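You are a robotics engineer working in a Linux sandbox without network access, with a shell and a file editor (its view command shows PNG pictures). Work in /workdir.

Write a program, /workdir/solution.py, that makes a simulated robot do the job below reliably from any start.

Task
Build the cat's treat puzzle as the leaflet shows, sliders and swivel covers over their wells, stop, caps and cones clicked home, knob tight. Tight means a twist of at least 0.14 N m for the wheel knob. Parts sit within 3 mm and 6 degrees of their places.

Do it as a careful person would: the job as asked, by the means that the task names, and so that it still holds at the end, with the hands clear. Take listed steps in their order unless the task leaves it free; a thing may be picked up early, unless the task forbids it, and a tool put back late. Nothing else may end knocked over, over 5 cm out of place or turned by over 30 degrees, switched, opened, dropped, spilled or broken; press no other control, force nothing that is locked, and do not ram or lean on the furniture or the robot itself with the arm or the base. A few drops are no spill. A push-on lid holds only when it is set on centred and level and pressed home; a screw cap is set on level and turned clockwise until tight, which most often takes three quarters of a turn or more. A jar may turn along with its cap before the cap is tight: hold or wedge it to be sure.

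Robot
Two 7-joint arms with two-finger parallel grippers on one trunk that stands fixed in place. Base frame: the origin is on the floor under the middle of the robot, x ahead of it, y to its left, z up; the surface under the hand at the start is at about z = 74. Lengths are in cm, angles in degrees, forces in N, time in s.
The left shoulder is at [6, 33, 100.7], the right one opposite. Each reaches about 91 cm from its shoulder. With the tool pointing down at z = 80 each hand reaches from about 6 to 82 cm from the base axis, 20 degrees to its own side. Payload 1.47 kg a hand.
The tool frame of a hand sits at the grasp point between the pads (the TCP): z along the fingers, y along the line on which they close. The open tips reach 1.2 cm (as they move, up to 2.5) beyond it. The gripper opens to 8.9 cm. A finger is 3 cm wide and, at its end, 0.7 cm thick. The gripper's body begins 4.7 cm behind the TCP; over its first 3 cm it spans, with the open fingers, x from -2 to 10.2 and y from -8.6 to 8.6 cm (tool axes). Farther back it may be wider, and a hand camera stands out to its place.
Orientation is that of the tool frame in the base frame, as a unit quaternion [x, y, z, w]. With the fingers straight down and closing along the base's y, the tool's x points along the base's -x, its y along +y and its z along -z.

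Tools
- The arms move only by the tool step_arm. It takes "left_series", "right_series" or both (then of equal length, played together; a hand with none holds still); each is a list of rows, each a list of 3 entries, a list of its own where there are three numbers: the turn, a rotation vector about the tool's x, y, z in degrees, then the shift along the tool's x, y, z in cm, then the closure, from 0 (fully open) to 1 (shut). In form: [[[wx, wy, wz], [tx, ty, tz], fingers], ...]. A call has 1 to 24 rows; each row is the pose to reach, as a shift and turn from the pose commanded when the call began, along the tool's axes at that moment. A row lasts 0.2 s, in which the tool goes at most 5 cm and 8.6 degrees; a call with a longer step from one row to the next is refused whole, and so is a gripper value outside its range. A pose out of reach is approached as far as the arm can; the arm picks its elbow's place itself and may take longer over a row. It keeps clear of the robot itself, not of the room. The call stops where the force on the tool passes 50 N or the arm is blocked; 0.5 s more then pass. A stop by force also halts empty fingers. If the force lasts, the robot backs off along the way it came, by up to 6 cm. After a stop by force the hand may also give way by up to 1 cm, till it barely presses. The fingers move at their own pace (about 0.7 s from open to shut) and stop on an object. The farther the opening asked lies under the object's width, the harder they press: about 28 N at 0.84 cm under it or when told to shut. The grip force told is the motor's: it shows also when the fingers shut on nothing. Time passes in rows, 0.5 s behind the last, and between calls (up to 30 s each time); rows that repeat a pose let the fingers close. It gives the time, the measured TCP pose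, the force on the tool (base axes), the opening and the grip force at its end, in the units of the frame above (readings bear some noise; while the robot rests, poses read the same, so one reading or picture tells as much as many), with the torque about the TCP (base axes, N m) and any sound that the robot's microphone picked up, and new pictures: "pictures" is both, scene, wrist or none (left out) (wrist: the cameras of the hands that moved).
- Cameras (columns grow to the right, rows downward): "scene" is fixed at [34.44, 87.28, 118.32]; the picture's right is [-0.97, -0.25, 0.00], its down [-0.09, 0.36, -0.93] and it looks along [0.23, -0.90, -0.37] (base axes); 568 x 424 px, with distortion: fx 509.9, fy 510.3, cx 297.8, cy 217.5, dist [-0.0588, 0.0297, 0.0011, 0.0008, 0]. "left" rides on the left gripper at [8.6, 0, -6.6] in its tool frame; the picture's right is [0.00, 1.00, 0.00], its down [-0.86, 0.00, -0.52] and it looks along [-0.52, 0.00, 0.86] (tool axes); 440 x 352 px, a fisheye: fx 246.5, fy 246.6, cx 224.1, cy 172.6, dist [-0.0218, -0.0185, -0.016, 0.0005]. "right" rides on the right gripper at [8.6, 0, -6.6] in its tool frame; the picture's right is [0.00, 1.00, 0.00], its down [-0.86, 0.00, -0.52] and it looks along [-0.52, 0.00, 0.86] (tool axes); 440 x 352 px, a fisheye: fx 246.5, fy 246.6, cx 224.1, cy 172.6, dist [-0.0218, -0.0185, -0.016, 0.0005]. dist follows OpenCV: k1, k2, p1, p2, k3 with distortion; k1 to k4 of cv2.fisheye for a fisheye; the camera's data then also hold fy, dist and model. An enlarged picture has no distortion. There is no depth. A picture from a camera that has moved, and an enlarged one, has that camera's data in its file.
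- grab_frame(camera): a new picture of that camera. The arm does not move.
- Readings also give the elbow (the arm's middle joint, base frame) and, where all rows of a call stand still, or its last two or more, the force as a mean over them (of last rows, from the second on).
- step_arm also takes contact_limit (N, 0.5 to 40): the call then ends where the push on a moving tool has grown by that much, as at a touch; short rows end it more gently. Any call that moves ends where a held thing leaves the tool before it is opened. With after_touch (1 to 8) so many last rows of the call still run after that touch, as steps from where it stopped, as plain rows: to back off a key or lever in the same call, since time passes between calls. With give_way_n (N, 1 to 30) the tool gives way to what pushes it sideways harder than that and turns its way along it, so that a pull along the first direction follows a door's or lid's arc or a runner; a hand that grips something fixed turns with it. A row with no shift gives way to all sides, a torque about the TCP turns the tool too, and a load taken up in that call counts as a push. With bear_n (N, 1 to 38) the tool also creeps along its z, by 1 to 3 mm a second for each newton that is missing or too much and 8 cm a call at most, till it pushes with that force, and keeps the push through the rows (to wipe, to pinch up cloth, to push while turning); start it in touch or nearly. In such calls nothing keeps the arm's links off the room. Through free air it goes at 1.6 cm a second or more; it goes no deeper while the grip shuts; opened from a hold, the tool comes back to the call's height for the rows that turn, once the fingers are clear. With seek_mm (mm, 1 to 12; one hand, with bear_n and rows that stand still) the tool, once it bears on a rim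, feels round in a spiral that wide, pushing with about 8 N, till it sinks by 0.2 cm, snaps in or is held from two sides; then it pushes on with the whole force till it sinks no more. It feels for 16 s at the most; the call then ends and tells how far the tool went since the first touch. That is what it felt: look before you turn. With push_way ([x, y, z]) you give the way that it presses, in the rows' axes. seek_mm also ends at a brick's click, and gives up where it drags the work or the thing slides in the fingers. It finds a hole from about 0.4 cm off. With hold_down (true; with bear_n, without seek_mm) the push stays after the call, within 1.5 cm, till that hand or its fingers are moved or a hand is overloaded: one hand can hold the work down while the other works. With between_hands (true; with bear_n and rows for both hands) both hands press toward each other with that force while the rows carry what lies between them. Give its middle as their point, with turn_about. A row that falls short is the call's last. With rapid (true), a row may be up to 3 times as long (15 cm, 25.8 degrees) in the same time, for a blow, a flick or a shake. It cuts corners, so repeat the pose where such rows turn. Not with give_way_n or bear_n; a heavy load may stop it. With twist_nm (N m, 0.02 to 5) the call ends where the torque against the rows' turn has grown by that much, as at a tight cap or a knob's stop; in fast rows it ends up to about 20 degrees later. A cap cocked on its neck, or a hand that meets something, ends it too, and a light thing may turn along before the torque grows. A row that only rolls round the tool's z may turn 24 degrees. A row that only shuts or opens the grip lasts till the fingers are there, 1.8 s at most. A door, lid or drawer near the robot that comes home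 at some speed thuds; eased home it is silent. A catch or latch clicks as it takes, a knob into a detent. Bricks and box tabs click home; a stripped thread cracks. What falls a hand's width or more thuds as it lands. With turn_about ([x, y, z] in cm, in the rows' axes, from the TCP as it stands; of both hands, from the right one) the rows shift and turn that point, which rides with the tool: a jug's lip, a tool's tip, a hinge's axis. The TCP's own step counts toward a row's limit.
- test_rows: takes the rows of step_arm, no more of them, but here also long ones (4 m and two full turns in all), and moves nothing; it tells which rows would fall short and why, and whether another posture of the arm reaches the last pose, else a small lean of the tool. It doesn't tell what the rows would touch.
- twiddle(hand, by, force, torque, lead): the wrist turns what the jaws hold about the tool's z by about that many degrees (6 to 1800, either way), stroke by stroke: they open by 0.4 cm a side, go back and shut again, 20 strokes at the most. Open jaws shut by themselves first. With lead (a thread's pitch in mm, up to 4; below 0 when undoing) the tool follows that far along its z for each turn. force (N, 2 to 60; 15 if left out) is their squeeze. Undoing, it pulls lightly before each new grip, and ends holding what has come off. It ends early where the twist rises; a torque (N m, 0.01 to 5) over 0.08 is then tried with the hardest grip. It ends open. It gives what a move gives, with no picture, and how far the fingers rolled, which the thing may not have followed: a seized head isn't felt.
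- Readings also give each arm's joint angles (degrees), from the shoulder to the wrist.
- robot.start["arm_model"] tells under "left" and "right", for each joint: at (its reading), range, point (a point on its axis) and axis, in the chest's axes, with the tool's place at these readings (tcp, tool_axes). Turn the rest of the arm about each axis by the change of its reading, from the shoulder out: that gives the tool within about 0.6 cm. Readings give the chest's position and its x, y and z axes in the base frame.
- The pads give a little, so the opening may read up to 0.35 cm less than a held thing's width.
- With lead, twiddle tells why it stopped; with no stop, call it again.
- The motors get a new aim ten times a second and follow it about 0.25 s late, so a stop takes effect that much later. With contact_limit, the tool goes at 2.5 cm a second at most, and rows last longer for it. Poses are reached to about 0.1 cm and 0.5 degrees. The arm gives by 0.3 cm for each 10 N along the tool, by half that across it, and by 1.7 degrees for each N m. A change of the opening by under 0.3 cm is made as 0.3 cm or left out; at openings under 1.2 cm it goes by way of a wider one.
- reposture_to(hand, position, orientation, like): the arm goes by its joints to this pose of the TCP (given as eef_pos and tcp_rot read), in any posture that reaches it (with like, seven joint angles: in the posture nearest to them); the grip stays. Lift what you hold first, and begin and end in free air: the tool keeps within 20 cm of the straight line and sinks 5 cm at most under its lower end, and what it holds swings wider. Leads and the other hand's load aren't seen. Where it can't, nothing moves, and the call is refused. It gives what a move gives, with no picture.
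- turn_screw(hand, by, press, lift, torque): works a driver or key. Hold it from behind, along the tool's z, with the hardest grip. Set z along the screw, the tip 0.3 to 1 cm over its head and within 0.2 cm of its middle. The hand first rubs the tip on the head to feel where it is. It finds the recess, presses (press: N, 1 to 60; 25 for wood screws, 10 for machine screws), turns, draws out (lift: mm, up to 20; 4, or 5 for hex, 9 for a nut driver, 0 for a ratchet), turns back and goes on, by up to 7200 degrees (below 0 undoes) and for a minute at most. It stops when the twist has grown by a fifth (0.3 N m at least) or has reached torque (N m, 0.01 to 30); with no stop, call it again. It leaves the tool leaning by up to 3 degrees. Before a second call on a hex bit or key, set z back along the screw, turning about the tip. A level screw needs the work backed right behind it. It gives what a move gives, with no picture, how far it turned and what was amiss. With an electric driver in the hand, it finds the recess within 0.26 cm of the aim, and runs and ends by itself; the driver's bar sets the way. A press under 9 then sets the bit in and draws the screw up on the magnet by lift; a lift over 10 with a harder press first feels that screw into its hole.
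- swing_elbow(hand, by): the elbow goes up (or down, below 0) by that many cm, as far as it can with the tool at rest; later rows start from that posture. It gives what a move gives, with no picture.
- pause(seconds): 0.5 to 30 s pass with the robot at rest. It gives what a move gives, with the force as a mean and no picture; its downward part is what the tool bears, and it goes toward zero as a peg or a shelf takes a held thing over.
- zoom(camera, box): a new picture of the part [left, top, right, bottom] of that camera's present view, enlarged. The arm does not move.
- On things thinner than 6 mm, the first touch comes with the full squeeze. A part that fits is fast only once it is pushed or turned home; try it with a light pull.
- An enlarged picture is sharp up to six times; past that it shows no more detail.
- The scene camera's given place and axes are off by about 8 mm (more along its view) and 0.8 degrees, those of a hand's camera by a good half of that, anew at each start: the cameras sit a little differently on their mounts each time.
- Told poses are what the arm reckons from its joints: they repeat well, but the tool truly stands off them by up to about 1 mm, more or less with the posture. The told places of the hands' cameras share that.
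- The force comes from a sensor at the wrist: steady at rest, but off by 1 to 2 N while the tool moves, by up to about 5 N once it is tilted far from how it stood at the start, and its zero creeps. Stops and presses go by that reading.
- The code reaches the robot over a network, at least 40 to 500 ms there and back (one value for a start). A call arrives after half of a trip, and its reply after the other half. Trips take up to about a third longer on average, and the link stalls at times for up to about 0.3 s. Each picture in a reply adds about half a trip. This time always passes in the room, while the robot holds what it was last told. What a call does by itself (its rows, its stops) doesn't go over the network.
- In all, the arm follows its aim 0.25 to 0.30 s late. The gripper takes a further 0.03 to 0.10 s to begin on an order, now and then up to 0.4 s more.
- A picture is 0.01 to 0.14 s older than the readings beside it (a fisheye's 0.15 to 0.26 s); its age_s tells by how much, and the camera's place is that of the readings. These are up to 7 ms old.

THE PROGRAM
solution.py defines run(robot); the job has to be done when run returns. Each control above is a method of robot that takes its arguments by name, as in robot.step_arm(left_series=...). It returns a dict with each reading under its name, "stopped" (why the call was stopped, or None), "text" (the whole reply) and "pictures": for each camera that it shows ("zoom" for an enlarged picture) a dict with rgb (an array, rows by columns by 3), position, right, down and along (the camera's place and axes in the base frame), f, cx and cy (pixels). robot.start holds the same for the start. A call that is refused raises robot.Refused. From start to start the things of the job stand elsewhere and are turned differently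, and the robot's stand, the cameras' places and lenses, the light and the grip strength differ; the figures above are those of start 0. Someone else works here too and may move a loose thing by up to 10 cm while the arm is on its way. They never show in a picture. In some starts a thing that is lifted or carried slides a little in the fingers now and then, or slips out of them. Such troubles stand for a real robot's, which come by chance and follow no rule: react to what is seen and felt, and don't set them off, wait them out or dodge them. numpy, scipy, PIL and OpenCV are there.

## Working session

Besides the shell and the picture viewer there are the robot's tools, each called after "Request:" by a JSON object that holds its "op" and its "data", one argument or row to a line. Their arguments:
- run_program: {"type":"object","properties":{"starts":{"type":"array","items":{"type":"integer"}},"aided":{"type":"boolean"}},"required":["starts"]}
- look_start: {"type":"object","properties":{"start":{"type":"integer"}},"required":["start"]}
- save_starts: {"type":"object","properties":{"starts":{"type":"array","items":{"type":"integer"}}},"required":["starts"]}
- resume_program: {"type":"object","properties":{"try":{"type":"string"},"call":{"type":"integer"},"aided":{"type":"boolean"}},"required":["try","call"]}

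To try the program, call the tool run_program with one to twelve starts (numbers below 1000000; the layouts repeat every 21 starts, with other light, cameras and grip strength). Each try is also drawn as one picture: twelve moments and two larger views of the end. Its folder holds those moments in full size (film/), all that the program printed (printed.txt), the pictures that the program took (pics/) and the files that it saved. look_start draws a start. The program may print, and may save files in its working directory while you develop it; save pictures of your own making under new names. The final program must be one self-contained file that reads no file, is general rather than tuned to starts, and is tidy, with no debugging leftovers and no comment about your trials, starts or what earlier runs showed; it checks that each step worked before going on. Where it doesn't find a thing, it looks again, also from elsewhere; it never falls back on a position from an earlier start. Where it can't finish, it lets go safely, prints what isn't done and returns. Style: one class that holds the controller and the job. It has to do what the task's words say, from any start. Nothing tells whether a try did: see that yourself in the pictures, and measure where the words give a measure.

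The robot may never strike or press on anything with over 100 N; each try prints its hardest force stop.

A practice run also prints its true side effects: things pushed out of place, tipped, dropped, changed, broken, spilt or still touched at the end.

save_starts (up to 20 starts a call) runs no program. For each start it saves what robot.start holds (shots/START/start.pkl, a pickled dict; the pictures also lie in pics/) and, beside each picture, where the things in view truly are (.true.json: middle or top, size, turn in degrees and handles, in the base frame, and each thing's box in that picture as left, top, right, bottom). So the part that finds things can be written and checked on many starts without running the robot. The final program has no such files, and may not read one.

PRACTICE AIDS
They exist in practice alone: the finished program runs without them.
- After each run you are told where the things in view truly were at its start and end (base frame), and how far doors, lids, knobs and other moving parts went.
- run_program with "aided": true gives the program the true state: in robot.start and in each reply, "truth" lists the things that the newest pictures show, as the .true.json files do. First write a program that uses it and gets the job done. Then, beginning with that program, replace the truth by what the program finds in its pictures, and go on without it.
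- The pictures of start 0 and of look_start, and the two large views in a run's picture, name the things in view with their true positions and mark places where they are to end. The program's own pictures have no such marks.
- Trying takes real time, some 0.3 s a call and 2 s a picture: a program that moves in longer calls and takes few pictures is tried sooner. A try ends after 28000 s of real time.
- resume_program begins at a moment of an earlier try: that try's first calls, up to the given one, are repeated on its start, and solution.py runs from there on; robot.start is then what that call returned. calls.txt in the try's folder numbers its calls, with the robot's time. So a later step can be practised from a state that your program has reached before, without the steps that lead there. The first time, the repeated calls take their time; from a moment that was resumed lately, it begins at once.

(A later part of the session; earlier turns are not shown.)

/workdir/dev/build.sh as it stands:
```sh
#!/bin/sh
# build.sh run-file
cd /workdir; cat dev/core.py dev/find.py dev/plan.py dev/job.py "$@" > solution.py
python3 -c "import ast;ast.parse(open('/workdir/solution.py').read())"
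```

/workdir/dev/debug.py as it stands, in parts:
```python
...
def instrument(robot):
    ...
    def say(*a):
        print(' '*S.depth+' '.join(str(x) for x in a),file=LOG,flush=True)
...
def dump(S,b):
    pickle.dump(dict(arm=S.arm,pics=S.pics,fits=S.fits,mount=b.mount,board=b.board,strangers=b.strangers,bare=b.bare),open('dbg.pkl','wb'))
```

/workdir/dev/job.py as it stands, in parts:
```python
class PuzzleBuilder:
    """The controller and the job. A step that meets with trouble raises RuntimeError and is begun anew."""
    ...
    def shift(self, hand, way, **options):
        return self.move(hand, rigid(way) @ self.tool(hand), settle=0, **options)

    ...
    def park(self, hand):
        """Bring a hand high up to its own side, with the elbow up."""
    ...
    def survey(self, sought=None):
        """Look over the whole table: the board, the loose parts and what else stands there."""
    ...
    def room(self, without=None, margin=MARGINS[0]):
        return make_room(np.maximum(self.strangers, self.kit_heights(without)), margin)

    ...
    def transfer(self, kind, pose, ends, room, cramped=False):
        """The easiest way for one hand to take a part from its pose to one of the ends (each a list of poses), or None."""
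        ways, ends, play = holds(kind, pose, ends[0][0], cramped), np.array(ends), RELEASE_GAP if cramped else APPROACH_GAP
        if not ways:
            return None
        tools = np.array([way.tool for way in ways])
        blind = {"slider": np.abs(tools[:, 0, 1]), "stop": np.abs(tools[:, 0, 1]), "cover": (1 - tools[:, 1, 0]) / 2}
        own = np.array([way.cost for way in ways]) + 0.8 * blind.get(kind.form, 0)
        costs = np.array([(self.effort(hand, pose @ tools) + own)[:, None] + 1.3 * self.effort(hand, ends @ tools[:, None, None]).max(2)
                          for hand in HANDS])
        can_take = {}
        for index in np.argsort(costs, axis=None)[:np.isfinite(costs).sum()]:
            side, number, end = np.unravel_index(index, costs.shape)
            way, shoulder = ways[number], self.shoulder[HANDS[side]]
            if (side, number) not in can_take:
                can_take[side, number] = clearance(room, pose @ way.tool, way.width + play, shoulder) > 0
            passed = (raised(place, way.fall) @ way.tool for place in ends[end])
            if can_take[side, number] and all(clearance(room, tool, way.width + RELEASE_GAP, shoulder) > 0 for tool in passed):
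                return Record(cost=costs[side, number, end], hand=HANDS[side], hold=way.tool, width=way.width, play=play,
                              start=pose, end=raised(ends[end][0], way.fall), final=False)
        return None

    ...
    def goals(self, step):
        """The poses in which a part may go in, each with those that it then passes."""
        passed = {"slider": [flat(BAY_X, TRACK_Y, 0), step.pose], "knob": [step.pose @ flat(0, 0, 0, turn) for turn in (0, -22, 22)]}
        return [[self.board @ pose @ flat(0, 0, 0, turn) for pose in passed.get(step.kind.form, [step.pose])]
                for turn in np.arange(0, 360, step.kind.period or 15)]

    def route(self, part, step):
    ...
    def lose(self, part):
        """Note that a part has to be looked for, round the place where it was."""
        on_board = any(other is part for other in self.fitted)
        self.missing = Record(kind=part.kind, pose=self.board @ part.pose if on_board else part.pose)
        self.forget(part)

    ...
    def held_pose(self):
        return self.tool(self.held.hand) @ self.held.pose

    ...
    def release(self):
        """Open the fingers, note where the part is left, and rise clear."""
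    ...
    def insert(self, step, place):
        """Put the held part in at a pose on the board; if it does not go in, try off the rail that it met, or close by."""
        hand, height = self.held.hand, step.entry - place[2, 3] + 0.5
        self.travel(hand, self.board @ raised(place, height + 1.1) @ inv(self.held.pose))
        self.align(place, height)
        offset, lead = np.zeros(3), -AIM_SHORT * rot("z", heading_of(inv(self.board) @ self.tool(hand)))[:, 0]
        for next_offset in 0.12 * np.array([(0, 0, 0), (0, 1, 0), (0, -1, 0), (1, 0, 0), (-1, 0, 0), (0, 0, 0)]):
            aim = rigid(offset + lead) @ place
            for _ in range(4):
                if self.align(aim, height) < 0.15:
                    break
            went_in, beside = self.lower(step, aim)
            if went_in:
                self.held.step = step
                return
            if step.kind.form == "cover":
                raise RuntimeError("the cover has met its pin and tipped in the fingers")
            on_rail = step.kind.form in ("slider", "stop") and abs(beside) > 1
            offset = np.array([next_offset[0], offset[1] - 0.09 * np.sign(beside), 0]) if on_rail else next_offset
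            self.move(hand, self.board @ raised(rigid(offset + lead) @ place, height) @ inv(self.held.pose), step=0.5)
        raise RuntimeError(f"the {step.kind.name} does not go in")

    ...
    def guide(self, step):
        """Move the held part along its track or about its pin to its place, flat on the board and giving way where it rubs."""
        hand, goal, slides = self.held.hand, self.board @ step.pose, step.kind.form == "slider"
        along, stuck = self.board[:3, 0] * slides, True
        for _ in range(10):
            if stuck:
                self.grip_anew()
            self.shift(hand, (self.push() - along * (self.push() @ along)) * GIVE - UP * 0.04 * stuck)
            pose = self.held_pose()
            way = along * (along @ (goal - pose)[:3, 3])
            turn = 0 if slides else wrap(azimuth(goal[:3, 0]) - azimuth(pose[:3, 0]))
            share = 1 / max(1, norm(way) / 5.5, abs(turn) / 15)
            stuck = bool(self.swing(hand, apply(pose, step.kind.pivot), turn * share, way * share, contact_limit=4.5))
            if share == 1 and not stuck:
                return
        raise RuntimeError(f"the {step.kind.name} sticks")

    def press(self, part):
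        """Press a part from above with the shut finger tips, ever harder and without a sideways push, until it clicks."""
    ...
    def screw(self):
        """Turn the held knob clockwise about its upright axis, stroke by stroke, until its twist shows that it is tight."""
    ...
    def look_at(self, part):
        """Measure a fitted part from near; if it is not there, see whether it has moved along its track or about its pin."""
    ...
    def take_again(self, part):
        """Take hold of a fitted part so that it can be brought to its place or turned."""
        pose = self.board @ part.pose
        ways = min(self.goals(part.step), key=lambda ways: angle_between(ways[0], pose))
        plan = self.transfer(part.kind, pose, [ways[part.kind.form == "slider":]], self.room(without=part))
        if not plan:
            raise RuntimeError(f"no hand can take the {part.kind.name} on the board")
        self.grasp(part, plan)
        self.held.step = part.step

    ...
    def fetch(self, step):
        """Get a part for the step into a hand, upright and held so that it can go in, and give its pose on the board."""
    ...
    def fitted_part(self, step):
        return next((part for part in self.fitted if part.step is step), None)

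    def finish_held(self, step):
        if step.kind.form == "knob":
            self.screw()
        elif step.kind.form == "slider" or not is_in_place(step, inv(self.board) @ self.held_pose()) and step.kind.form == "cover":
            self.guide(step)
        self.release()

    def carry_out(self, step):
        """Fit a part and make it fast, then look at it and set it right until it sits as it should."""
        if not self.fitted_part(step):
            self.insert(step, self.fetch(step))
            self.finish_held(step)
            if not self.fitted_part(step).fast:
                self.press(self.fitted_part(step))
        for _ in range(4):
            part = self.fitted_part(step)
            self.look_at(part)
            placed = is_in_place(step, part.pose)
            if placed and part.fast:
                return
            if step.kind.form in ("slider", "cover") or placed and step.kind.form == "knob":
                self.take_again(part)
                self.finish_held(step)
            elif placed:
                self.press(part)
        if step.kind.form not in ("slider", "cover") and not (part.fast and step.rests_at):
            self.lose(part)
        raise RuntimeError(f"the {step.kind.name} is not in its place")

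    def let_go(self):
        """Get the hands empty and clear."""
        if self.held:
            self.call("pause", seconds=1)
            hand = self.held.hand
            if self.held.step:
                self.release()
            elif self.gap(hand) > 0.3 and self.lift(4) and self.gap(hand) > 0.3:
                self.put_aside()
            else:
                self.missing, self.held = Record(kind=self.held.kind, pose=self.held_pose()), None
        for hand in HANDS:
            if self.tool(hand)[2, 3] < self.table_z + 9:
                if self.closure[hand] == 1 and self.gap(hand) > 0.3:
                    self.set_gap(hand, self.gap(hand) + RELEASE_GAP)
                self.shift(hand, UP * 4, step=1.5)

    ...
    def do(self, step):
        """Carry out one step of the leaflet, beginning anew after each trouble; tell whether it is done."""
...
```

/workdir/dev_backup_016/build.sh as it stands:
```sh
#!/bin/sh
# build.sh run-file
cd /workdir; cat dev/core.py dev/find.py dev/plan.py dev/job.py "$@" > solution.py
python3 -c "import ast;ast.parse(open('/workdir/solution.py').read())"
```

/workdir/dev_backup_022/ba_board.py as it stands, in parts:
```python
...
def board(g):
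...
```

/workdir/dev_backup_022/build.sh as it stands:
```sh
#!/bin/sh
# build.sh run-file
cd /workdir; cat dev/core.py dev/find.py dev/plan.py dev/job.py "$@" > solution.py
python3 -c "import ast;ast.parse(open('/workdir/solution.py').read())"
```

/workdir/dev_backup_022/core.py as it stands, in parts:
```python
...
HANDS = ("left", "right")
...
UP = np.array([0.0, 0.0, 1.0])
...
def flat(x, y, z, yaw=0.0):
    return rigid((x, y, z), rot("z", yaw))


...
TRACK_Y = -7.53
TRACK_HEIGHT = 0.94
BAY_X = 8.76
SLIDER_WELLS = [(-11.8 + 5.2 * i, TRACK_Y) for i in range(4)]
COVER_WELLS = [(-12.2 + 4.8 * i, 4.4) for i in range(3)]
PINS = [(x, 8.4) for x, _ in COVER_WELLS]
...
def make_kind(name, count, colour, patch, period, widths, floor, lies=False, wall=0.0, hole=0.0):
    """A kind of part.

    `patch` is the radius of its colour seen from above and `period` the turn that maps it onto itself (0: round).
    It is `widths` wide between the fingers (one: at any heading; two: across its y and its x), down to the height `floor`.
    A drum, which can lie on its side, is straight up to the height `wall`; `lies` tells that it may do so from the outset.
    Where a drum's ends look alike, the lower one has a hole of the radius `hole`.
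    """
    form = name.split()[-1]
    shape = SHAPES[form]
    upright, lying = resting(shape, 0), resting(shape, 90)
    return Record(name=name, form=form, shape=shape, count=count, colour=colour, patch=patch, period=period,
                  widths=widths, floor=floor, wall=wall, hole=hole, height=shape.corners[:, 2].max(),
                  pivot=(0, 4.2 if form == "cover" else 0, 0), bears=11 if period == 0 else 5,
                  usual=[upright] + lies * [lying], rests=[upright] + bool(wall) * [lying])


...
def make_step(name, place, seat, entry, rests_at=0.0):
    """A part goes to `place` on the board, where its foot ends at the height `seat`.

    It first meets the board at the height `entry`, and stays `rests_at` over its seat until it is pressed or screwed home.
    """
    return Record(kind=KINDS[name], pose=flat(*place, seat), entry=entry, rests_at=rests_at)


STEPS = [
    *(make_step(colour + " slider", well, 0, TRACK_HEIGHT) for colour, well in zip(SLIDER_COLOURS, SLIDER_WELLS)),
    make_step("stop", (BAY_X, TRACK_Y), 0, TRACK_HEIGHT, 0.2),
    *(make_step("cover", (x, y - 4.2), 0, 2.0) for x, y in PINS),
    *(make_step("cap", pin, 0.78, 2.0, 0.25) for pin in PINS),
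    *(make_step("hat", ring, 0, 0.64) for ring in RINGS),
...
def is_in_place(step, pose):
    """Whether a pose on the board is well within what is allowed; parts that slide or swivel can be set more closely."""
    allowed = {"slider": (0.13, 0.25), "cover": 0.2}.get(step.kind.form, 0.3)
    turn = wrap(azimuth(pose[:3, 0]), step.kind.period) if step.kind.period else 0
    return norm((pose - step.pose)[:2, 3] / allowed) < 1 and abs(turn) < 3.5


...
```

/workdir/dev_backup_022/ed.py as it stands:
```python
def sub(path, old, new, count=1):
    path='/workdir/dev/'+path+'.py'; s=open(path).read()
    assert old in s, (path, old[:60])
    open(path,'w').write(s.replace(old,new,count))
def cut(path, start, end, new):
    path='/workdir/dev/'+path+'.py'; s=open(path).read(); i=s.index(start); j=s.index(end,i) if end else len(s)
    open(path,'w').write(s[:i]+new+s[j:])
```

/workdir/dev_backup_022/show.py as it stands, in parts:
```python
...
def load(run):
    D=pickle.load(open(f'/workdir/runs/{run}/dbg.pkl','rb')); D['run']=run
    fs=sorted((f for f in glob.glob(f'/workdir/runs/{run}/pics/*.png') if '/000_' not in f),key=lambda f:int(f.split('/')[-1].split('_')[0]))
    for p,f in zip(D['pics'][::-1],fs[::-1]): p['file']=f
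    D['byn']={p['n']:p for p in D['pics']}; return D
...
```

```bash
cd /workdir; cat dev/run_part.py; python3 - <<'E'
exec(open('/workdir/dev/ed.py').read())
sub('core','BAY_X = 8.76\n','BAY_X = 8.76\nSTOP_X = 8.87\n')
sub('core','make_step("stop", (BAY_X, TRACK_Y)','make_step("stop", (STOP_X, TRACK_Y)')
sub('core','''pivot=(0, 4.2 if form == "cover" else 0, 0), bears=11 if period == 0 else 5,
''','''slides=form in ("slider", "stop"), pivot=(0, 4.2 if form == "cover" else 0, 0), bears=11 if period == 0 else 5,
''')
sub('job','''        blind = {"slider": np.abs(tools[:, 0, 1]), "stop": np.abs(tools[:, 0, 1]), "cover": (1 - tools[:, 1, 0]) / 2}
        own = np.array([way.cost for way in ways]) + 0.8 * blind.get(kind.form, 0)
''','''        blind = np.abs(tools[:, 0, 1]) if kind.slides else (kind.form == "cover") * (1 - tools[:, 1, 0]) / 2
        own = np.array([way.cost for way in ways]) + 0.8 * blind
''')
sub('job','''        passed = {"slider": [flat(BAY_X, TRACK_Y, 0), step.pose], "knob": [step.pose @ flat(0, 0, 0, turn) for turn in (0, -22, 22)]}
        return [[self.board @ pose @ flat(0, 0, 0, turn) for pose in passed.get(step.kind.form, [step.pose])]
                for turn in np.arange(0, 360, step.kind.period or 15)]
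''','''        passed = [flat(BAY_X, TRACK_Y, 0), step.pose] if step.kind.slides else [step.pose]
        passed += [step.pose @ flat(0, 0, 0, turn) for turn in (-22, 22) if step.kind.form == "knob"]
        return [[self.board @ pose @ flat(0, 0, 0, turn) for pose in passed] for turn in np.arange(0, 360, step.kind.period or 15)]
''')
sub('job','on_rail = step.kind.form in ("slider", "stop") and','on_rail = step.kind.slides and')
sub('job','self.board @ step.pose, step.kind.form == "slider"','self.board @ step.pose, step.kind.slides')
sub('job','            if share == 1 and not stuck:','            if share == 1 and not stuck or self.clicked:')
sub('job','[ways[part.kind.form == "slider":]]','[ways[part.kind.slides:]]')
cut('job','    def finish_held(self','    def let_go(self','''    def finish_held(self, step):
        """Bring the held part to its place on the board, let go of it and make it fast."""
        if step.kind.form == "knob":
            self.screw()
        elif step.kind.slides or step.kind.form == "cover" and not is_in_place(step, inv(self.board) @ self.held_pose()):
            self.guide(step)
        self.release()
        if not self.fitted_part(step).fast:
            self.press(self.fitted_part(step))

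    def carry_out(self, step):
        """Fit a part, then look at it and set it right until it sits as it should."""
        if not self.fitted_part(step):
            self.insert(step, self.fetch(step))
            self.finish_held(step)
        for _ in range(4):
            part = self.fitted_part(step)
            self.look_at(part)
            placed = is_in_place(step, part.pose)
            if placed and part.fast:
                return
            if step.kind.form in ("slider", "cover") or placed and step.kind.form in ("stop", "knob"):
                self.take_again(part)
                self.finish_held(step)
            elif placed:
                self.press(part)
        if step.kind.form not in ("slider", "cover") and not (part.fast and step.rests_at):
            self.lose(part)
        raise RuntimeError(f"the {step.kind.name} is not in its place")

''')
E
grep -n 'slides' dev/job.py dev/core.py; sed -n '/def guide/,/def press/p' dev/job.py
```

```text
def run(robot):
    S=instrument(robot); b=PuzzleBuilder(robot); t=time.time()
    try:
        for hand in HANDS: b.park(hand)
        b.survey(); b.wide_view('left'); print(len(b.loose))
        for st in STEPS:
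            for p in [p for p in b.loose if p.kind is st.kind and middle_of(p)[0]>86 and not hasattr(p,'done')]:
                p.done=1
                try:
                    plan=b.pick(p,st)
                    if plan.final: b.put_aside()
                    else: b.set_down(plan.end)
                    print(p.kind.name,middle_of(p).round(),'ok')
                except RuntimeError as e: print(p.kind.name,middle_of(p).round(),e); b.let_go()
    except Exception: S.say(traceback.format_exc()); print('CRASH')
    finally:
        S.say('END calls',S.n,'real %.0f cpu %.0f'%(time.time()-t,time.process_time())); dump(S,b)
dev/job.py:434:        blind = np.abs(tools[:, 0, 1]) if kind.slides else (kind.form == "cover") * (1 - tools[:, 1, 0]) / 2
dev/job.py:465:        passed = [flat(BAY_X, TRACK_Y, 0), step.pose] if step.kind.slides else [step.pose]
dev/job.py:698:            on_rail = step.kind.slides and abs(beside) > 1
dev/job.py:712:        hand, goal, slides = self.held.hand, self.board @ step.pose, step.kind.slides
dev/job.py:713:        along, stuck = self.board[:3, 0] * slides, True
dev/job.py:720:            turn = 0 if slides else wrap(azimuth(goal[:3, 0]) - azimuth(pose[:3, 0]))
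dev/job.py:852:        plan = self.transfer(part.kind, pose, [ways[part.kind.slides:]], self.room(without=part))
dev/job.py:883:        elif step.kind.slides or step.kind.form == "cover" and not is_in_place(step, inv(self.board) @ self.held_pose()):
dev/core.py:261:                  slides=form in ("slider", "stop"), pivot=(0, 4.2 if form == "cover" else 0, 0), bears=11 if period == 0 else 5,
    def guide(self, step):
        """Move the held part along its track or about its pin to its place, flat on the board and giving way where it rubs."""
        hand, goal, slides = self.held.hand, self.board @ step.pose, step.kind.slides
        along, stuck = self.board[:3, 0] * slides, True
        for _ in range(10):
            if stuck:
                self.grip_anew()
            self.shift(hand, (self.push() - along * (self.push() @ along)) * GIVE - UP * 0.04 * stuck)
            pose = self.held_pose()
            way = along * (along @ (goal - pose)[:3, 3])
            turn = 0 if slides else wrap(azimuth(goal[:3, 0]) - azimuth(pose[:3, 0]))
            share = 1 / max(1, norm(way) / 5.5, abs(turn) / 15)
            stuck = bool(self.swing(hand, apply(pose, step.kind.pivot), turn * share, way * share, contact_limit=4.5))
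            if share == 1 and not stuck or self.clicked:
                return
        raise RuntimeError(f"the {step.kind.name} sticks")

    def press(self, part):
```

```bash
cd /workdir; cat > dev/run_stop.py <<'E'
def run(robot):
    S=instrument(robot); b=PuzzleBuilder(robot); t=time.time()
    try:
        for hand in HANDS: b.park(hand)
        b.survey()
        if b.board[1,3]<-2:   # spoil the first seating, to exercise the second
            og=b.guide; n=[0]
            def g(step):
                n[0]+=1
                og(Record(**{**vars(step),'pose':flat(-0.3,0,0)@step.pose}) if n[0]==1 else step)
            b.guide=g; print('spoiled')
        print(b.do(STEPS[4]))
        for hand in HANDS: b.park(hand)
    except Exception: S.say(traceback.format_exc()); print('CRASH')
    finally:
        S.say('END calls',S.n,'real %.0f cpu %.0f'%(time.time()-t,time.process_time())); dump(S,b)
E
sh dev/build.sh dev/debug.py dev/run_stop.py
```

```text
(no output)
```

Request:
{"op": "run_program", "data": {
  "starts": [7,40,10,4,20,1,2,12]
}}

```text
start 7: the program ran to its end; ended at 184 s after 104 calls; force stops 0; side effects: none; picture: runs/031_start7/film.png
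truly, at the start (base frame, cm): puzzle board middle [72.5, -5.9, 77.0], turned -91.0 degrees; red slider middle [51.8, 4.3, 75.3], turned -131.0 degrees; yellow slider middle [55.0, 12.9, 75.3], turned -160.0 degrees; green slider middle [88.1, 25.8, 75.3], turned 83.0 degrees; blue slider middle [58.0, 22.3, 75.3], turned 157.0 degrees; swivel cover middle [72.5, 33.8, 75.2], turned -46.0 degrees; swivel cover middle [50.8, 36.3, 75.2], turned -155.0 degrees; swivel cover middle [68.4, 16.9, 75.2], turned -100.0 degrees; treat hat middle [59.6, -28.3, 75.4], turned -146.0 degrees; treat hat middle [56.2, -19.8, 75.4], turned -1.0 degrees; treat wheel middle [84.6, -35.9, 75.3], turned -172.0 degrees; track stop middle [75.2, -30.6, 75.3], turned -122.0 degrees; pin cap middle [78.8, 17.4, 74.8], turned -148.0 degrees; pin cap middle [77.7, 22.6, 74.8], turned 6.0 degrees; pin cap middle [46.0, 18.9, 74.8], turned -5.0 degrees; paw cone middle [50.8, -14.3, 75.1], turned 10.0 degrees
truly, at the end (base frame, cm): puzzle board middle [72.5, -5.8, 77.0], turned -91.0 degrees; red slider middle [51.8, 4.3, 75.3], turned -131.0 degrees; yellow slider middle [55.0, 12.9, 75.3], turned -160.0 degrees; green slider middle [88.1, 25.8, 75.3], turned 83.0 degrees; blue slider middle [58.0, 22.3, 75.3], turned 157.0 degrees; swivel cover middle [72.5, 33.8, 75.2], turned -46.0 degrees; swivel cover middle [50.8, 36.3, 75.2], turned -155.0 degrees; swivel cover middle [68.4, 16.9, 75.2], turned -100.0 degrees; treat hat middle [59.6, -28.3, 75.4], turned -146.0 degrees; treat hat middle [56.2, -19.8, 75.4], turned -1.0 degrees; treat wheel middle [84.6, -35.9, 75.3], turned -172.0 degrees; track stop middle [64.9, -14.5, 77.5], turned -90.0 degrees; pin cap middle [78.8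, 17.4, 74.8], turned -148.0 degrees; pin cap middle [77.7, 22.6, 74.8], turned 6.0 degrees; pin cap middle [46.0, 18.9, 74.8], turned -5.0 degrees; paw cone middle [50.8, -14.3, 75.1], turned 10.0 degrees
spoiled
True

start 40: the program ran to its end; ended at 166 s after 95 calls; force stops 0; side effects: none; picture: runs/031_start40/film.png
truly, at the start (base frame, cm): puzzle board middle [66.4, 0.6, 77.0], turned -83.0 degrees; red slider middle [45.5, 1.8, 75.3], turned 61.0 degrees; yellow slider middle [63.1, 42.7, 75.3], turned 67.0 degrees; green slider middle [75.7, 43.2, 75.3], turned 10.0 degrees; blue slider middle [57.0, 33.0, 75.3], turned -120.0 degrees; swivel cover middle [68.1, 23.3, 75.2], turned -56.0 degrees; swivel cover middle [44.9, 18.7, 75.2], turned 74.0 degrees; swivel cover middle [67.1, 33.1, 75.2], turned -114.0 degrees; treat hat middle [81.8, -30.4, 75.4], turned -173.0 degrees; treat hat middle [67.0, -27.6, 75.4], turned 158.0 degrees; treat wheel middle [69.6, -43.3, 75.3], turned -72.0 degrees; track stop middle [51.3, -35.3, 75.3], turned 64.0 degrees; pin cap middle [51.3, 10.2, 74.8], turned 110.0 degrees; pin cap middle [86.2, 23.8, 74.8], turned 29.0 degrees; pin cap middle [76.4, 26.1, 74.8], turned 84.0 degrees; paw cone middle [74.7, -30.3, 75.1], turned 59.0 degrees
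truly, at the end (base frame, cm): puzzle board middle [66.4, 0.6, 77.0], turned -83.0 degrees; red slider middle [45.5, 1.8, 75.3], turned 61.0 degrees; yellow slider middle [63.1, 42.7, 75.3], turned 67.0 degrees; green slider middle [75.7, 43.2, 75.3], turned 10.0 degrees; blue slider middle [57.0, 33.0, 75.3], turned -120.0 degrees; swivel cover middle [68.1, 23.3, 75.2], turned -56.0 degrees; swivel cover middle [44.9, 18.7, 75.2], turned 74.0 degrees; swivel cover middle [67.1, 33.1, 75.2], turned -114.0 degrees; treat hat middle [81.8, -30.4, 75.4], turned -173.0 degrees; treat hat middle [67.0, -27.6, 75.4], turned 158.0 degrees; treat wheel middle [69.6, -43.3, 75.3], turned -72.0 degrees; track stop middle [59.9, -9.0, 77.5], turned 97.0 degrees; pin cap middle [51.3, 10.2, 74.8], turned 110.0 degrees; pin cap middle [86.2, 23.8, 74.8], turned 29.0 degrees; pin cap middle [76.4, 26.1, 74.8], turned 84.0 degrees; paw cone middle [74.7, -30.3, 75.1], turned 59.0 degrees
True

start 10: the program ran to its end; ended at 203 s after 102 calls; force stops 0; side effects: none; picture: runs/031_start10/film.png
truly, at the start (base frame, cm): puzzle board middle [71.6, 3.7, 77.0], turned -90.0 degrees; red slider middle [77.7, 35.1, 75.3], turned -25.0 degrees; yellow slider middle [51.3, 29.5, 75.3], turned 20.0 degrees; green slider middle [58.9, 27.6, 75.3], turned -100.0 degrees; blue slider middle [69.9, 50.1, 75.3], turned 48.0 degrees; swivel cover middle [53.8, 8.0, 75.2], turned 10.0 degrees; swivel cover middle [71.8, 24.7, 75.2], turned -42.0 degrees; swivel cover middle [85.7, 33.2, 75.2], turned 6.0 degrees; treat hat middle [58.5, -42.4, 75.4], turned -38.0 degrees; treat hat middle [77.1, -17.9, 75.4], turned 32.0 degrees; treat wheel middle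 [66.3, -27.8, 75.3], turned 127.0 degrees; track stop middle [46.2, 0.7, 75.3], turned -50.0 degrees; pin cap middle [63.7, 44.8, 74.8], turned 148.0 degrees; pin cap middle [80.8, 23.3, 74.8], turned 179.0 degrees; pin cap middle [47.9, 10.5, 74.8], turned -79.0 degrees; paw cone middle [88.4, -26.3, 75.1], turned -157.0 degrees
truly, at the end (base frame, cm): puzzle board middle [71.6, 3.7, 77.0], turned -90.0 degrees; red slider middle [77.7, 35.1, 75.3], turned -25.0 degrees; yellow slider middle [51.3, 29.5, 75.3], turned 20.0 degrees; green slider middle [58.9, 27.6, 75.3], turned -100.0 degrees; blue slider middle [69.9, 50.1, 75.3], turned 48.0 degrees; swivel cover middle [53.8, 8.0, 75.2], turned 10.0 degrees; swivel cover middle [71.8, 24.7, 75.2], turned -42.0 degrees; swivel cover middle [85.7, 33.2, 75.2], turned 6.0 degrees; treat hat middle [58.5, -42.4, 75.4], turned -38.0 degrees; treat hat middle [77.1, -17.9, 75.4], turned 32.0 degrees; treat wheel middle [66.3, -27.8, 75.3], turned 127.0 degrees; track stop middle [64.1, -5.1, 77.5], turned -89.0 degrees; pin cap middle [63.7, 44.8, 74.8], turned 148.0 degrees; pin cap middle [80.8, 23.3, 74.8], turned 179.0 degrees; pin cap middle [47.9, 10.5, 74.8], turned -79.0 degrees; paw cone middle [88.4, -26.3, 75.1], turned -157.0 degrees
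True

start 4: the program ran to its end; ended at 199 s after 114 calls; force stops 0; side effects: none; picture: runs/031_start4/film.png
truly, at the start (base frame, cm): puzzle board middle [55.6, -8.0, 77.0], turned 175.0 degrees; red slider middle [35.4, 20.7, 75.3], turned 123.0 degrees; yellow slider middle [72.4, 25.9, 75.3], turned 46.0 degrees; green slider middle [49.8, 24.5, 75.3], turned -12.0 degrees; blue slider middle [44.9, 14.6, 75.3], turned 57.0 degrees; swivel cover middle [57.8, 28.3, 75.2], turned -92.0 degrees; swivel cover middle [47.7, 38.1, 75.2], turned 66.0 degrees; swivel cover middle [68.8, 15.7, 75.2], turned -20.0 degrees; treat hat middle [34.4, -23.8, 75.4], turned 89.0 degrees; treat hat middle [80.5, -33.0, 75.4], turned 119.0 degrees; treat wheel middle [65.9, -40.1, 75.3], turned -95.0 degrees; track stop middle [31.6, -35.1, 75.3], turned 98.0 degrees; pin cap middle [38.4, 28.0, 74.8], turned 6.0 degrees; pin cap middle [74.7, 14.3, 74.8], turned 66.0 degrees; pin cap middle [60.1, 35.5, 74.8], turned 16.0 degrees; paw cone middle [80.4, -44.7, 75.1], turned -139.0 degrees
truly, at the end (base frame, cm): puzzle board middle [55.6, -8.0, 77.0], turned 175.0 degrees; red slider middle [35.4, 20.7, 75.3], turned 123.0 degrees; yellow slider middle [72.4, 25.9, 75.3], turned 46.0 degrees; green slider middle [49.8, 24.5, 75.3], turned -12.0 degrees; blue slider middle [44.9, 14.6, 75.3], turned 57.0 degrees; swivel cover middle [57.8, 28.3, 75.2], turned -92.0 degrees; swivel cover middle [47.7, 38.1, 75.2], turned 66.0 degrees; swivel cover middle [68.8, 15.7, 75.2], turned -20.0 degrees; treat hat middle [34.4, -23.8, 75.4], turned 89.0 degrees; treat hat middle [80.5, -33.0, 75.4], turned 119.0 degrees; treat wheel middle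 [65.9, -40.1, 75.3], turned -95.0 degrees; track stop middle [47.4, 0.3, 77.5], turned -5.0 degrees; pin cap middle [38.4, 28.0, 74.8], turned 6.0 degrees; pin cap middle [74.7, 14.3, 74.8], turned 66.0 degrees; pin cap middle [60.1, 35.5, 74.8], turned 16.0 degrees; paw cone middle [80.4, -44.7, 75.1], turned -139.0 degrees
spoiled
True

start 20: the program ran to its end; ended at 200 s after 101 calls; force stops 0; side effects: none; picture: runs/031_start20/film.png
truly, at the start (base frame, cm): puzzle board middle [54.3, 0.5, 77.0], turned 6.0 degrees; red slider middle [68.8, 17.4, 75.3], turned 96.0 degrees; yellow slider middle [54.8, 30.8, 75.3], turned 149.0 degrees; green slider middle [30.5, 26.8, 75.3], turned -15.0 degrees; blue slider middle [75.1, 33.8, 75.3], turned -176.0 degrees; swivel cover middle [57.3, 19.7, 75.2], turned 176.0 degrees; swivel cover middle [68.1, 28.6, 75.2], turned 14.0 degrees; swivel cover middle [58.8, 50.8, 75.2], turned -44.0 degrees; treat hat middle [74.5, -14.5, 75.4], turned 157.0 degrees; treat hat middle [45.6, -24.3, 75.4], turned -28.0 degrees; treat wheel middle [70.1, -32.1, 75.3], turned 6.0 degrees; track stop middle [50.2, -40.1, 75.3], turned 145.0 degrees; pin cap middle [37.4, 18.1, 74.8], turned -1.0 degrees; pin cap middle [72.8, 42.6, 74.8], turned 11.0 degrees; pin cap middle [83.1, 29.8, 74.8], turned 80.0 degrees; paw cone middle [76.9, -23.3, 75.1], turned 47.0 degrees
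truly, at the end (base frame, cm): puzzle board middle [54.3, 0.5, 77.0], turned 6.0 degrees; red slider middle [68.8, 17.4, 75.3], turned 96.0 degrees; yellow slider middle [54.8, 30.8, 75.3], turned 149.0 degrees; green slider middle [30.5, 26.8, 75.3], turned -15.0 degrees; blue slider middle [75.1, 33.8, 75.3], turned -176.0 degrees; swivel cover middle [57.3, 19.7, 75.2], turned 176.0 degrees; swivel cover middle [68.1, 28.6, 75.2], turned 14.0 degrees; swivel cover middle [58.8, 50.8, 75.2], turned -44.0 degrees; treat hat middle [74.5, -14.5, 75.4], turned 157.0 degrees; treat hat middle [45.6, -24.3, 75.4], turned -28.0 degrees; treat wheel middle [70.1, -32.1, 75.3], turned 6.0 degrees; track stop middle [63.9, -6.1, 77.5], turned -174.0 degrees; pin cap middle [37.4, 18.1, 74.8], turned -1.0 degrees; pin cap middle [72.8, 42.6, 74.8], turned 11.0 degrees; pin cap middle [83.1, 29.8, 74.8], turned 80.0 degrees; paw cone middle [76.9, -23.3, 75.1], turned 47.0 degrees
True

start 1: the program ran to its end; ended at 195 s after 99 calls; force stops 0; side effects: none; picture: runs/031_start1/film.png
truly, at the start (base frame, cm): puzzle board middle [55.1, 5.1, 77.0], turned 7.0 degrees; red slider middle [65.0, 24.4, 75.3], turned -153.0 degrees; yellow slider middle [58.0, 29.7, 75.3], turned -74.0 degrees; green slider middle [74.2, 26.4, 75.3], turned 36.0 degrees; blue slider middle [77.7, 34.2, 75.3], turned 111.0 degrees; swivel cover middle [50.1, 45.7, 75.2], turned 36.0 degrees; swivel cover middle [37.7, 28.5, 75.2], turned -67.0 degrees; swivel cover middle [71.8, 41.8, 75.2], turned -84.0 degrees; treat hat middle [41.8, -12.1, 75.4], turned 7.0 degrees; treat hat middle [50.3, -24.1, 75.4], turned 175.0 degrees; treat wheel middle [82.6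, -25.2, 75.3], turned -128.0 degrees; track stop middle [48.2, -39.2, 75.3], turned 150.0 degrees; pin cap middle [76.0, 12.5, 74.8], turned 67.0 degrees; pin cap middle [50.4, 29.6, 74.8], turned 81.0 degrees; pin cap middle [69.3, 32.7, 74.8], turned 138.0 degrees; paw cone middle [71.2, -16.9, 75.1], turned 47.0 degrees
truly, at the end (base frame, cm): puzzle board middle [55.1, 5.1, 77.0], turned 7.0 degrees; red slider middle [65.0, 24.4, 75.3], turned -153.0 degrees; yellow slider middle [58.0, 29.7, 75.3], turned -74.0 degrees; green slider middle [74.2, 26.4, 75.3], turned 36.0 degrees; blue slider middle [77.7, 34.2, 75.3], turned 111.0 degrees; swivel cover middle [50.1, 45.7, 75.2], turned 36.0 degrees; swivel cover middle [37.7, 28.5, 75.2], turned -67.0 degrees; swivel cover middle [71.8, 41.8, 75.2], turned -84.0 degrees; treat hat middle [41.8, -12.1, 75.4], turned 7.0 degrees; treat hat middle [50.3, -24.1, 75.4], turned 175.0 degrees; treat wheel middle [82.6, -25.2, 75.3], turned -128.0 degrees; track stop middle [64.8, -1.2, 77.5], turned -173.0 degrees; pin cap middle [76.0, 12.5, 74.8], turned 67.0 degrees; pin cap middle [50.4, 29.6, 74.8], turned 81.0 degrees; pin cap middle [69.3, 32.7, 74.8], turned 138.0 degrees; paw cone middle [71.2, -16.9, 75.1], turned 47.0 degrees
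True

start 2: the program ran to its end; ended at 175 s after 103 calls; force stops 0; side effects: none; picture: runs/031_start2/film.png
truly, at the start (base frame, cm): puzzle board middle [59.0, 0.8, 77.0], turned -5.0 degrees; red slider middle [55.7, 24.4, 75.3], turned -155.0 degrees; yellow slider middle [70.7, 20.6, 75.3], turned -27.0 degrees; green slider middle [81.3, 34.9, 75.3], turned -164.0 degrees; blue slider middle [38.6, 10.4, 75.3], turned -141.0 degrees; swivel cover middle [75.1, 48.7, 75.2], turned 9.0 degrees; swivel cover middle [63.9, 40.0, 75.2], turned 13.0 degrees; swivel cover middle [68.4, 30.2, 75.2], turned -154.0 degrees; treat hat middle [79.4, -33.8, 75.4], turned -156.0 degrees; treat hat middle [76.1, -22.2, 75.4], turned 68.0 degrees; treat wheel middle [63.7, -26.4, 75.3], turned -179.0 degrees; track stop middle [47.8, -24.6, 75.3], turned -115.0 degrees; pin cap middle [31.9, 34.1, 74.8], turned 77.0 degrees; pin cap middle [46.7, 23.6, 74.8], turned 148.0 degrees; pin cap middle [54.7, 30.8, 74.8], turned 151.0 degrees; paw cone middle [49.5, -19.0, 75.1], turned 2.0 degrees
truly, at the end (base frame, cm): puzzle board middle [59.0, 0.8, 77.0], turned -5.0 degrees; red slider middle [55.7, 24.4, 75.3], turned -155.0 degrees; yellow slider middle [70.7, 20.6, 75.3], turned -27.0 degrees; green slider middle [81.3, 34.9, 75.3], turned -164.0 degrees; blue slider middle [38.6, 10.4, 75.3], turned -141.0 degrees; swivel cover middle [75.1, 48.7, 75.2], turned 9.0 degrees; swivel cover middle [63.9, 40.0, 75.2], turned 13.0 degrees; swivel cover middle [68.4, 30.2, 75.2], turned -154.0 degrees; treat hat middle [79.4, -33.8, 75.4], turned -156.0 degrees; treat hat middle [76.1, -22.2, 75.4], turned 68.0 degrees; treat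 wheel middle [63.7, -26.4, 75.3], turned -179.0 degrees; track stop middle [67.2, -7.4, 77.5], turned 176.0 degrees; pin cap middle [31.9, 34.1, 74.8], turned 77.0 degrees; pin cap middle [46.7, 23.6, 74.8], turned 148.0 degrees; pin cap middle [54.7, 30.8, 74.8], turned 151.0 degrees; paw cone middle [49.5, -19.0, 75.1], turned 2.0 degrees
True

start 12: the program ran to its end; ended at 185 s after 103 calls; force stops 0; side effects: none; picture: runs/031_start12/film.png
truly, at the start (base frame, cm): puzzle board middle [64.7, -3.5, 77.0], turned -90.0 degrees; red slider middle [75.0, 32.6, 75.3], turned -78.0 degrees; yellow slider middle [52.9, 23.6, 75.3], turned 20.0 degrees; green slider middle [66.6, 39.5, 75.3], turned -61.0 degrees; blue slider middle [60.0, 26.6, 75.3], turned 69.0 degrees; swivel cover middle [37.8, 17.4, 75.2], turned 138.0 degrees; swivel cover middle [50.4, 37.8, 75.2], turned -175.0 degrees; swivel cover middle [58.4, 16.7, 75.2], turned 88.0 degrees; treat hat middle [71.6, -26.2, 75.4], turned -55.0 degrees; treat hat middle [40.9, -13.3, 75.4], turned -63.0 degrees; treat wheel middle [80.2, -45.9, 75.3], turned -137.0 degrees; track stop middle [43.9, -3.8, 75.3], turned -4.0 degrees; pin cap middle [65.1, 20.5, 74.8], turned 3.0 degrees; pin cap middle [44.9, 31.9, 74.8], turned -54.0 degrees; pin cap middle [49.4, 0.4, 74.8], turned -26.0 degrees; paw cone middle [32.3, -12.7, 75.1], turned -71.0 degrees
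truly, at the end (base frame, cm): puzzle board middle [64.7, -3.5, 77.0], turned -90.0 degrees; red slider middle [75.0, 32.6, 75.3], turned -78.0 degrees; yellow slider middle [52.9, 23.6, 75.3], turned 20.0 degrees; green slider middle [66.6, 39.5, 75.3], turned -61.0 degrees; blue slider middle [60.0, 26.6, 75.3], turned 69.0 degrees; swivel cover middle [37.8, 17.4, 75.2], turned 138.0 degrees; swivel cover middle [50.4, 37.8, 75.2], turned -175.0 degrees; swivel cover middle [58.4, 16.7, 75.2], turned 88.0 degrees; treat hat middle [71.6, -26.2, 75.4], turned -55.0 degrees; treat hat middle [40.9, -13.3, 75.4], turned -63.0 degrees; treat wheel middle [80.2, -45.9, 75.3], turned -137.0 degrees; track stop middle [57.3, -12.4, 77.5], turned 89.0 degrees; pin cap middle [65.1, 20.5, 74.8], turned 3.0 degrees; pin cap middle [44.9, 31.9, 74.8], turned -54.0 degrees; pin cap middle [49.4, 0.4, 74.8], turned -26.0 degrees; paw cone middle [32.3, -12.7, 75.1], turned -71.0 degrees
spoiled
True
```

```bash
cd /workdir; cp dev/sol_027.py solution.py; for r in runs/031_start*; do echo "== $r"; awk '/^== stop/{p=1} p' $r/log.txt | grep -E '!!|>> |LOWERED|CHECK|contact=4.5|snap|END|Trace|picked' | cut -c1-140; done
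```

```text
== runs/031_start1
 picked right final pitch 0 cost 0.2 gap 1.39 [-14 9 6 138 -2 32 23]
 LOWERED stop True beside 1.6 left 0.20 calls 1 gave(tool) [0.10 -0.04] board [0.09 0.04] pitch -2 [19 54 16 64 -14 66 28]
 >> grip_anew #75
 #79 r step contact=4.5 [64.92 -1.16 80.18] F [-1.4 -1.4 2.5] Tz 0.00 gap 1.39  
 #90 r step  [64.85 -1.23 81.23] F [-4.6 -2.6 26.7] Tz -0.01 gap 0.00  heard: snap
 CHECK #93 stop [-0.01 -0.01 0.04][0.2 -0.1 179.6] True sh 0.96/112 x1
END calls 99 real 214 cpu 22
== runs/031_start10
 picked right final pitch 0 cost 0.9 gap 2.59 [16 26 25 116 -17 41 12]
 LOWERED stop True beside 1.7 left 0.05 calls 1 gave(tool) [0.05 -0.02] board [-0.02 0.05] pitch -1 [16 46 13 78 -10 59 31]
 >> grip_anew #79
 #83 r step contact=4.5 [64.02 -5.10 80.46] F [-0.2 -0.5 0.8] Tz 0.01 gap 2.59  
 #93 r step  [64.07 -5.24 81.22] F [-3.0 -2.2 24.1] Tz 0.04 gap 0.00  heard: snap
 CHECK #96 stop [0.02 -0.07 0.02][0.2 -0.2 -179.4] True sh 0.77/115 x1
END calls 102 real 208 cpu 21
== runs/031_start12
 picked right final pitch -0 cost 0.8 gap 1.40 [8 20 30 126 -16 38 53]
 LOWERED stop True beside -0.5 left 0.21 calls 1 gave(tool) [-0.05 0.06] board [0.05 0.06] pitch -3 [3 30 22 106 -19 47 -55]
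 >> grip_anew #79
 #83 r step contact=4.5 [57.28 -12.12 80.20] F [-1.1 -3.0 2.8] Tz -0.01 gap 1.40  
 #94 r step  [57.37 -12.41 81.29] F [-3.2 -3.5 34.3] Tz 0.07 gap 0.00  heard: snap
 CHECK #98 stop [0.01 0.03 0.00][0.0 -0.1 178.6] True sh 0.86/107 x1
END calls 103 real 202 cpu 22
== runs/031_start2
 picked right final pitch -0 cost 0.4 gap 1.40 [5 10 6 138 -2 33 -52]
 LOWERED stop True beside 0.1 left -0.02 calls 1 gave(tool) [0.00 0.02] board [0.00 -0.02] pitch 1 [24 48 -2 74 2 57 26]
 >> grip_anew #74
 #78 r step contact=4.5 [67.24 -7.33 80.14] F [-0.4 -0.4 0.2] Tz -0.01 gap 1.40 TOUCH 
 >> grip_anew #78
 #82 r step contact=4.5 [67.30 -7.35 80.03] F [-2.6 -0.6 1.1] Tz 0.00 gap 1.40  
 #92 r step  [67.12 -7.51 81.18] F [-2.4 -1.0 23.0] Tz -0.01 gap 0.00  heard: snap
 CHECK #95 stop [-0.01 -0.02 0.03][0.1 0.2 0.6] True sh 0.95/114 x1
END calls 103 real 203 cpu 21
== runs/031_start20
 picked right final pitch 0 cost 0.1 gap 1.39 [-14 13 5 134 -2 33 28]
 LOWERED stop True beside 0.3 left 0.12 calls 1 gave(tool) [0.03 -0.01] board [0.03 0.01] pitch -1 [12 46 18 81 -15 57 28]
 >> grip_anew #73
 #77 r step contact=4.5 [63.74 -6.12 80.04] F [-0.8 -0.4 0.2] Tz 0.00 gap 1.39 TOUCH 
 >> grip_anew #77
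 #81 r step contact=4.5 [63.77 -6.11 79.94] F [-3.7 -2.1 1.5] Tz 0.01 gap 1.39  
 #92 r step  [63.88 -6.34 81.14] F [-2.4 -2.0 28.9] Tz 0.02 gap 0.00  heard: snap
 CHECK #95 stop [-0.02 -0.02 0.04][-0.3 0.1 -179.8] True sh 0.93/115 x1
END calls 101 real 217 cpu 20
== runs/031_start4
 picked right final pitch 20 cost 8.0 gap 1.41 [9 -16 -28 164 17 40 -130]
 LOWERED stop False beside -2.1 left 0.84 calls 4 gave(tool) [0.05 -0.02] board [-0.05 -0.02] pitch 18 [27 19 15 124 -37 29 76]
 LOWERED stop True beside -0.5 left 0.09 calls 1 gave(tool) [-0.03 -0.07] board [0.03 -0.07] pitch 18 [27 20 14 124 -38 28 76]
 >> grip_anew #91
 #95 r step contact=4.5 [47.45 0.23 80.67] F [-3.0 0.7 1.3] Tz 0.00 gap 1.41  
 #103 r step  [47.23 0.21 81.62] F [-2.0 -1.8 14.7] Tz 0.02 gap 0.00  heard: snap
 CHECK #106 stop [-0.01 0.04 0.02][-0.1 0.1 -179.8] True sh 0.94/148 x1
END calls 114 real 223 cpu 21
== runs/031_start40
 picked right final pitch 0 cost 0.9 gap 2.60 [-11 14 8 132 -4 34 26]
 LOWERED stop True beside 1.2 left 0.06 calls 1 gave(tool) [-0.02 0.10] board [0.10 -0.02] pitch -3 [10 38 17 93 -12 54 25]
 >> grip_anew #73
 #77 r step contact=4.5 [60.08 -8.93 80.19] F [-0.3 -1.2 0.3] Tz 0.00 gap 2.60  
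 #86 r step  [59.84 -9.08 81.26] F [-2.7 -2.0 18.5] Tz -0.01 gap 0.00  heard: snap
 CHECK #89 stop [0.02 0.01 0.02][0.2 -0.2 -179.7] True sh 0.93/120 x1
END calls 95 real 174 cpu 21
== runs/031_start7
 picked right final pitch 0 cost 1.8 gap 2.60 [-0 57 4 60 -4 63 36]
 LOWERED stop False beside 2.7 left 0.96 calls 4 gave(tool) [0.03 -0.01] board [-0.01 0.03] pitch -1 [7 40 14 87 -10 55 24]
 LOWERED stop True beside -4.2 left 0.04 calls 1 gave(tool) [0.06 0.08] board [0.08 0.06] pitch -1 [7 40 13 88 -10 54 24]
 >> grip_anew #82
 #86 r step contact=4.5 [64.90 -14.48 80.25] F [-0.3 -2.7 1.2] Tz 0.00 gap 2.60  
 #96 r step  [64.86 -14.72 81.32] F [-2.8 -1.3 24.5] Tz -0.02 gap 0.00  heard: snap
 CHECK #99 stop [-0.01 -0.08 -0.01][0.3 -0.1 179.7] True sh 0.70/101 x1
END calls 104 real 212 cpu 22
```

```bash
cd /workdir; cat > dev/run_re.py <<'E'
def run(robot):
    S=instrument(robot); t=time.time()
    old=pickle.load(open('/workdir/shots/7/start.pkl','rb'))
    b=PuzzleBuilder(Record(start=old,Refused=robot.Refused)); b.robot=robot; b.state.update(robot.start); b.closure['right']=1
    try:
        b.shift('right',UP*12)
        for hand in HANDS: b.park(hand)
        b.survey()
        for st in STEPS[:5]:
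            place=b.board@st.pose; plan=b.transfer(st.kind,place,[[place]],b.room())
            b.fitted.append(Record(kind=st.kind,pose=st.pose,step=st,hand=plan.hand,hold=plan.hold,fast=st is not STEPS[4]))
        print(b.do(STEPS[4]))
        for hand in HANDS: b.park(hand)
    except Exception: S.say(traceback.format_exc()); print('CRASH')
    finally:
        S.say('END calls',S.n,'real %.0f cpu %.0f'%(time.time()-t,time.process_time())); dump(S,b)
E
sh dev/build.sh dev/debug.py dev/run_re.py
```

```text
(no output)
```

Request:
{"op": "resume_program", "data": {
  "try": "030_start7",
  "call": 272
}}

```text
start 7: the program ran to its end; ended at 576 s after 83 calls; force stops 0; side effects: none; picture: runs/032_start7/film.png
truly, at the start (base frame, cm): puzzle board middle [72.5, -5.9, 77.0], turned -91.0 degrees; red slider middle [51.8, 4.3, 75.3], turned -131.0 degrees; yellow slider middle [55.0, 12.9, 75.3], turned -160.0 degrees; green slider middle [88.1, 25.8, 75.3], turned 83.0 degrees; blue slider middle [58.0, 22.3, 75.3], turned 157.0 degrees; swivel cover middle [72.5, 33.8, 75.2], turned -46.0 degrees; swivel cover middle [50.8, 36.3, 75.2], turned -155.0 degrees; swivel cover middle [68.4, 16.9, 75.2], turned -100.0 degrees; treat hat middle [59.6, -28.3, 75.4], turned -146.0 degrees; treat hat middle [56.2, -19.8, 75.4], turned -1.0 degrees; treat wheel middle [84.6, -35.9, 75.3], turned -172.0 degrees; track stop middle [75.2, -30.6, 75.3], turned -122.0 degrees; pin cap middle [78.8, 17.4, 74.8], turned -148.0 degrees; pin cap middle [77.7, 22.6, 74.8], turned 6.0 degrees; pin cap middle [46.0, 18.9, 74.8], turned -5.0 degrees; paw cone middle [50.8, -14.3, 75.1], turned 10.0 degrees
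truly, at the end (base frame, cm): puzzle board middle [72.5, -5.9, 77.0], turned -91.0 degrees; red slider middle [65.1, 6.1, 77.5], turned -91.0 degrees; yellow slider middle [65.1, 0.8, 77.5], turned -91.0 degrees; green slider middle [65.1, -4.3, 77.5], turned 90.0 degrees; blue slider middle [65.1, -9.6, 77.5], turned 89.0 degrees; swivel cover middle [72.5, 33.8, 75.2], turned -46.0 degrees; swivel cover middle [50.8, 36.3, 75.2], turned -155.0 degrees; swivel cover middle [68.4, 16.9, 75.2], turned -100.0 degrees; treat hat middle [59.6, -28.3, 75.4], turned -146.0 degrees; treat hat middle [56.2, -19.8, 75.4], turned -1.0 degrees; treat wheel middle [84.6, -35.9, 75.3], turned -172.0 degrees; track stop middle [64.9, -14.7, 77.5], turned -91.0 degrees; pin cap middle [78.8, 17.4, 74.8], turned -148.0 degrees; pin cap middle [77.7, 22.6, 74.8], turned 6.0 degrees; pin cap middle [46.0, 18.9, 74.8], turned -5.0 degrees; paw cone middle [50.8, -14.3, 75.1], turned 10.0 degrees
True
```

```bash
cd /workdir; cp dev/sol_027.py solution.py; awk '/^== stop/{p=1} p' runs/032_start7/log.txt | cut -c1-150 | head -70; tail -12 runs/032_start7/log.txt | grep -A12 Trace
```

```text
== stop #48 t=514
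  elbow #52 swing left [-1 39 129] [33 -27 -15 131 -13 68 40]
  elbow #54 swing left [-5 38 128] [19 -33 -14 131 -9 77 17]
  elbow #56 swing left [-6 36 128] [7 -34 -14 128 -8 85 -4]
 parked left [51 41 -14 69 -17 69 92]
 board #62 [0.08 -0.01 0.01][-0.0 -0.0 -0.1] z 76.28 sh 0.66/1503 x1
 CHECK #61 stop [-0.21 -0.12 0.02][-0.0 0.0 -0.3] True sh 0.81/123 x4
 >> take_again #62
 #64 r step contact=6 [64.89 -14.41 80.00] F [-0.5 0.5 0.2] Tz -0.01 gap 4.00  
 >> grip_anew #65
 #69 r step contact=4.5 [64.90 -14.69 80.07] F [-0.6 0.8 0.4] Tz -0.01 gap 2.60  
 #75 r step contact=4 [65.05 -14.65 81.37] F [-0.1 0.8 0.7] Tz 0.00 gap 0.00 TOUCH heard: snap
 board #79 [0.04 -0.05 -0.02][0.0 0.0 0.0] z 76.26 sh 0.71/1451 x1
 CHECK #78 stop [0.03 -0.06 0.06][-0.3 -0.1 -0.3] True sh 0.85/121 x1
 parked right [6 34 14 87 -9 59 23]
END calls 83 real 155 cpu 20
```

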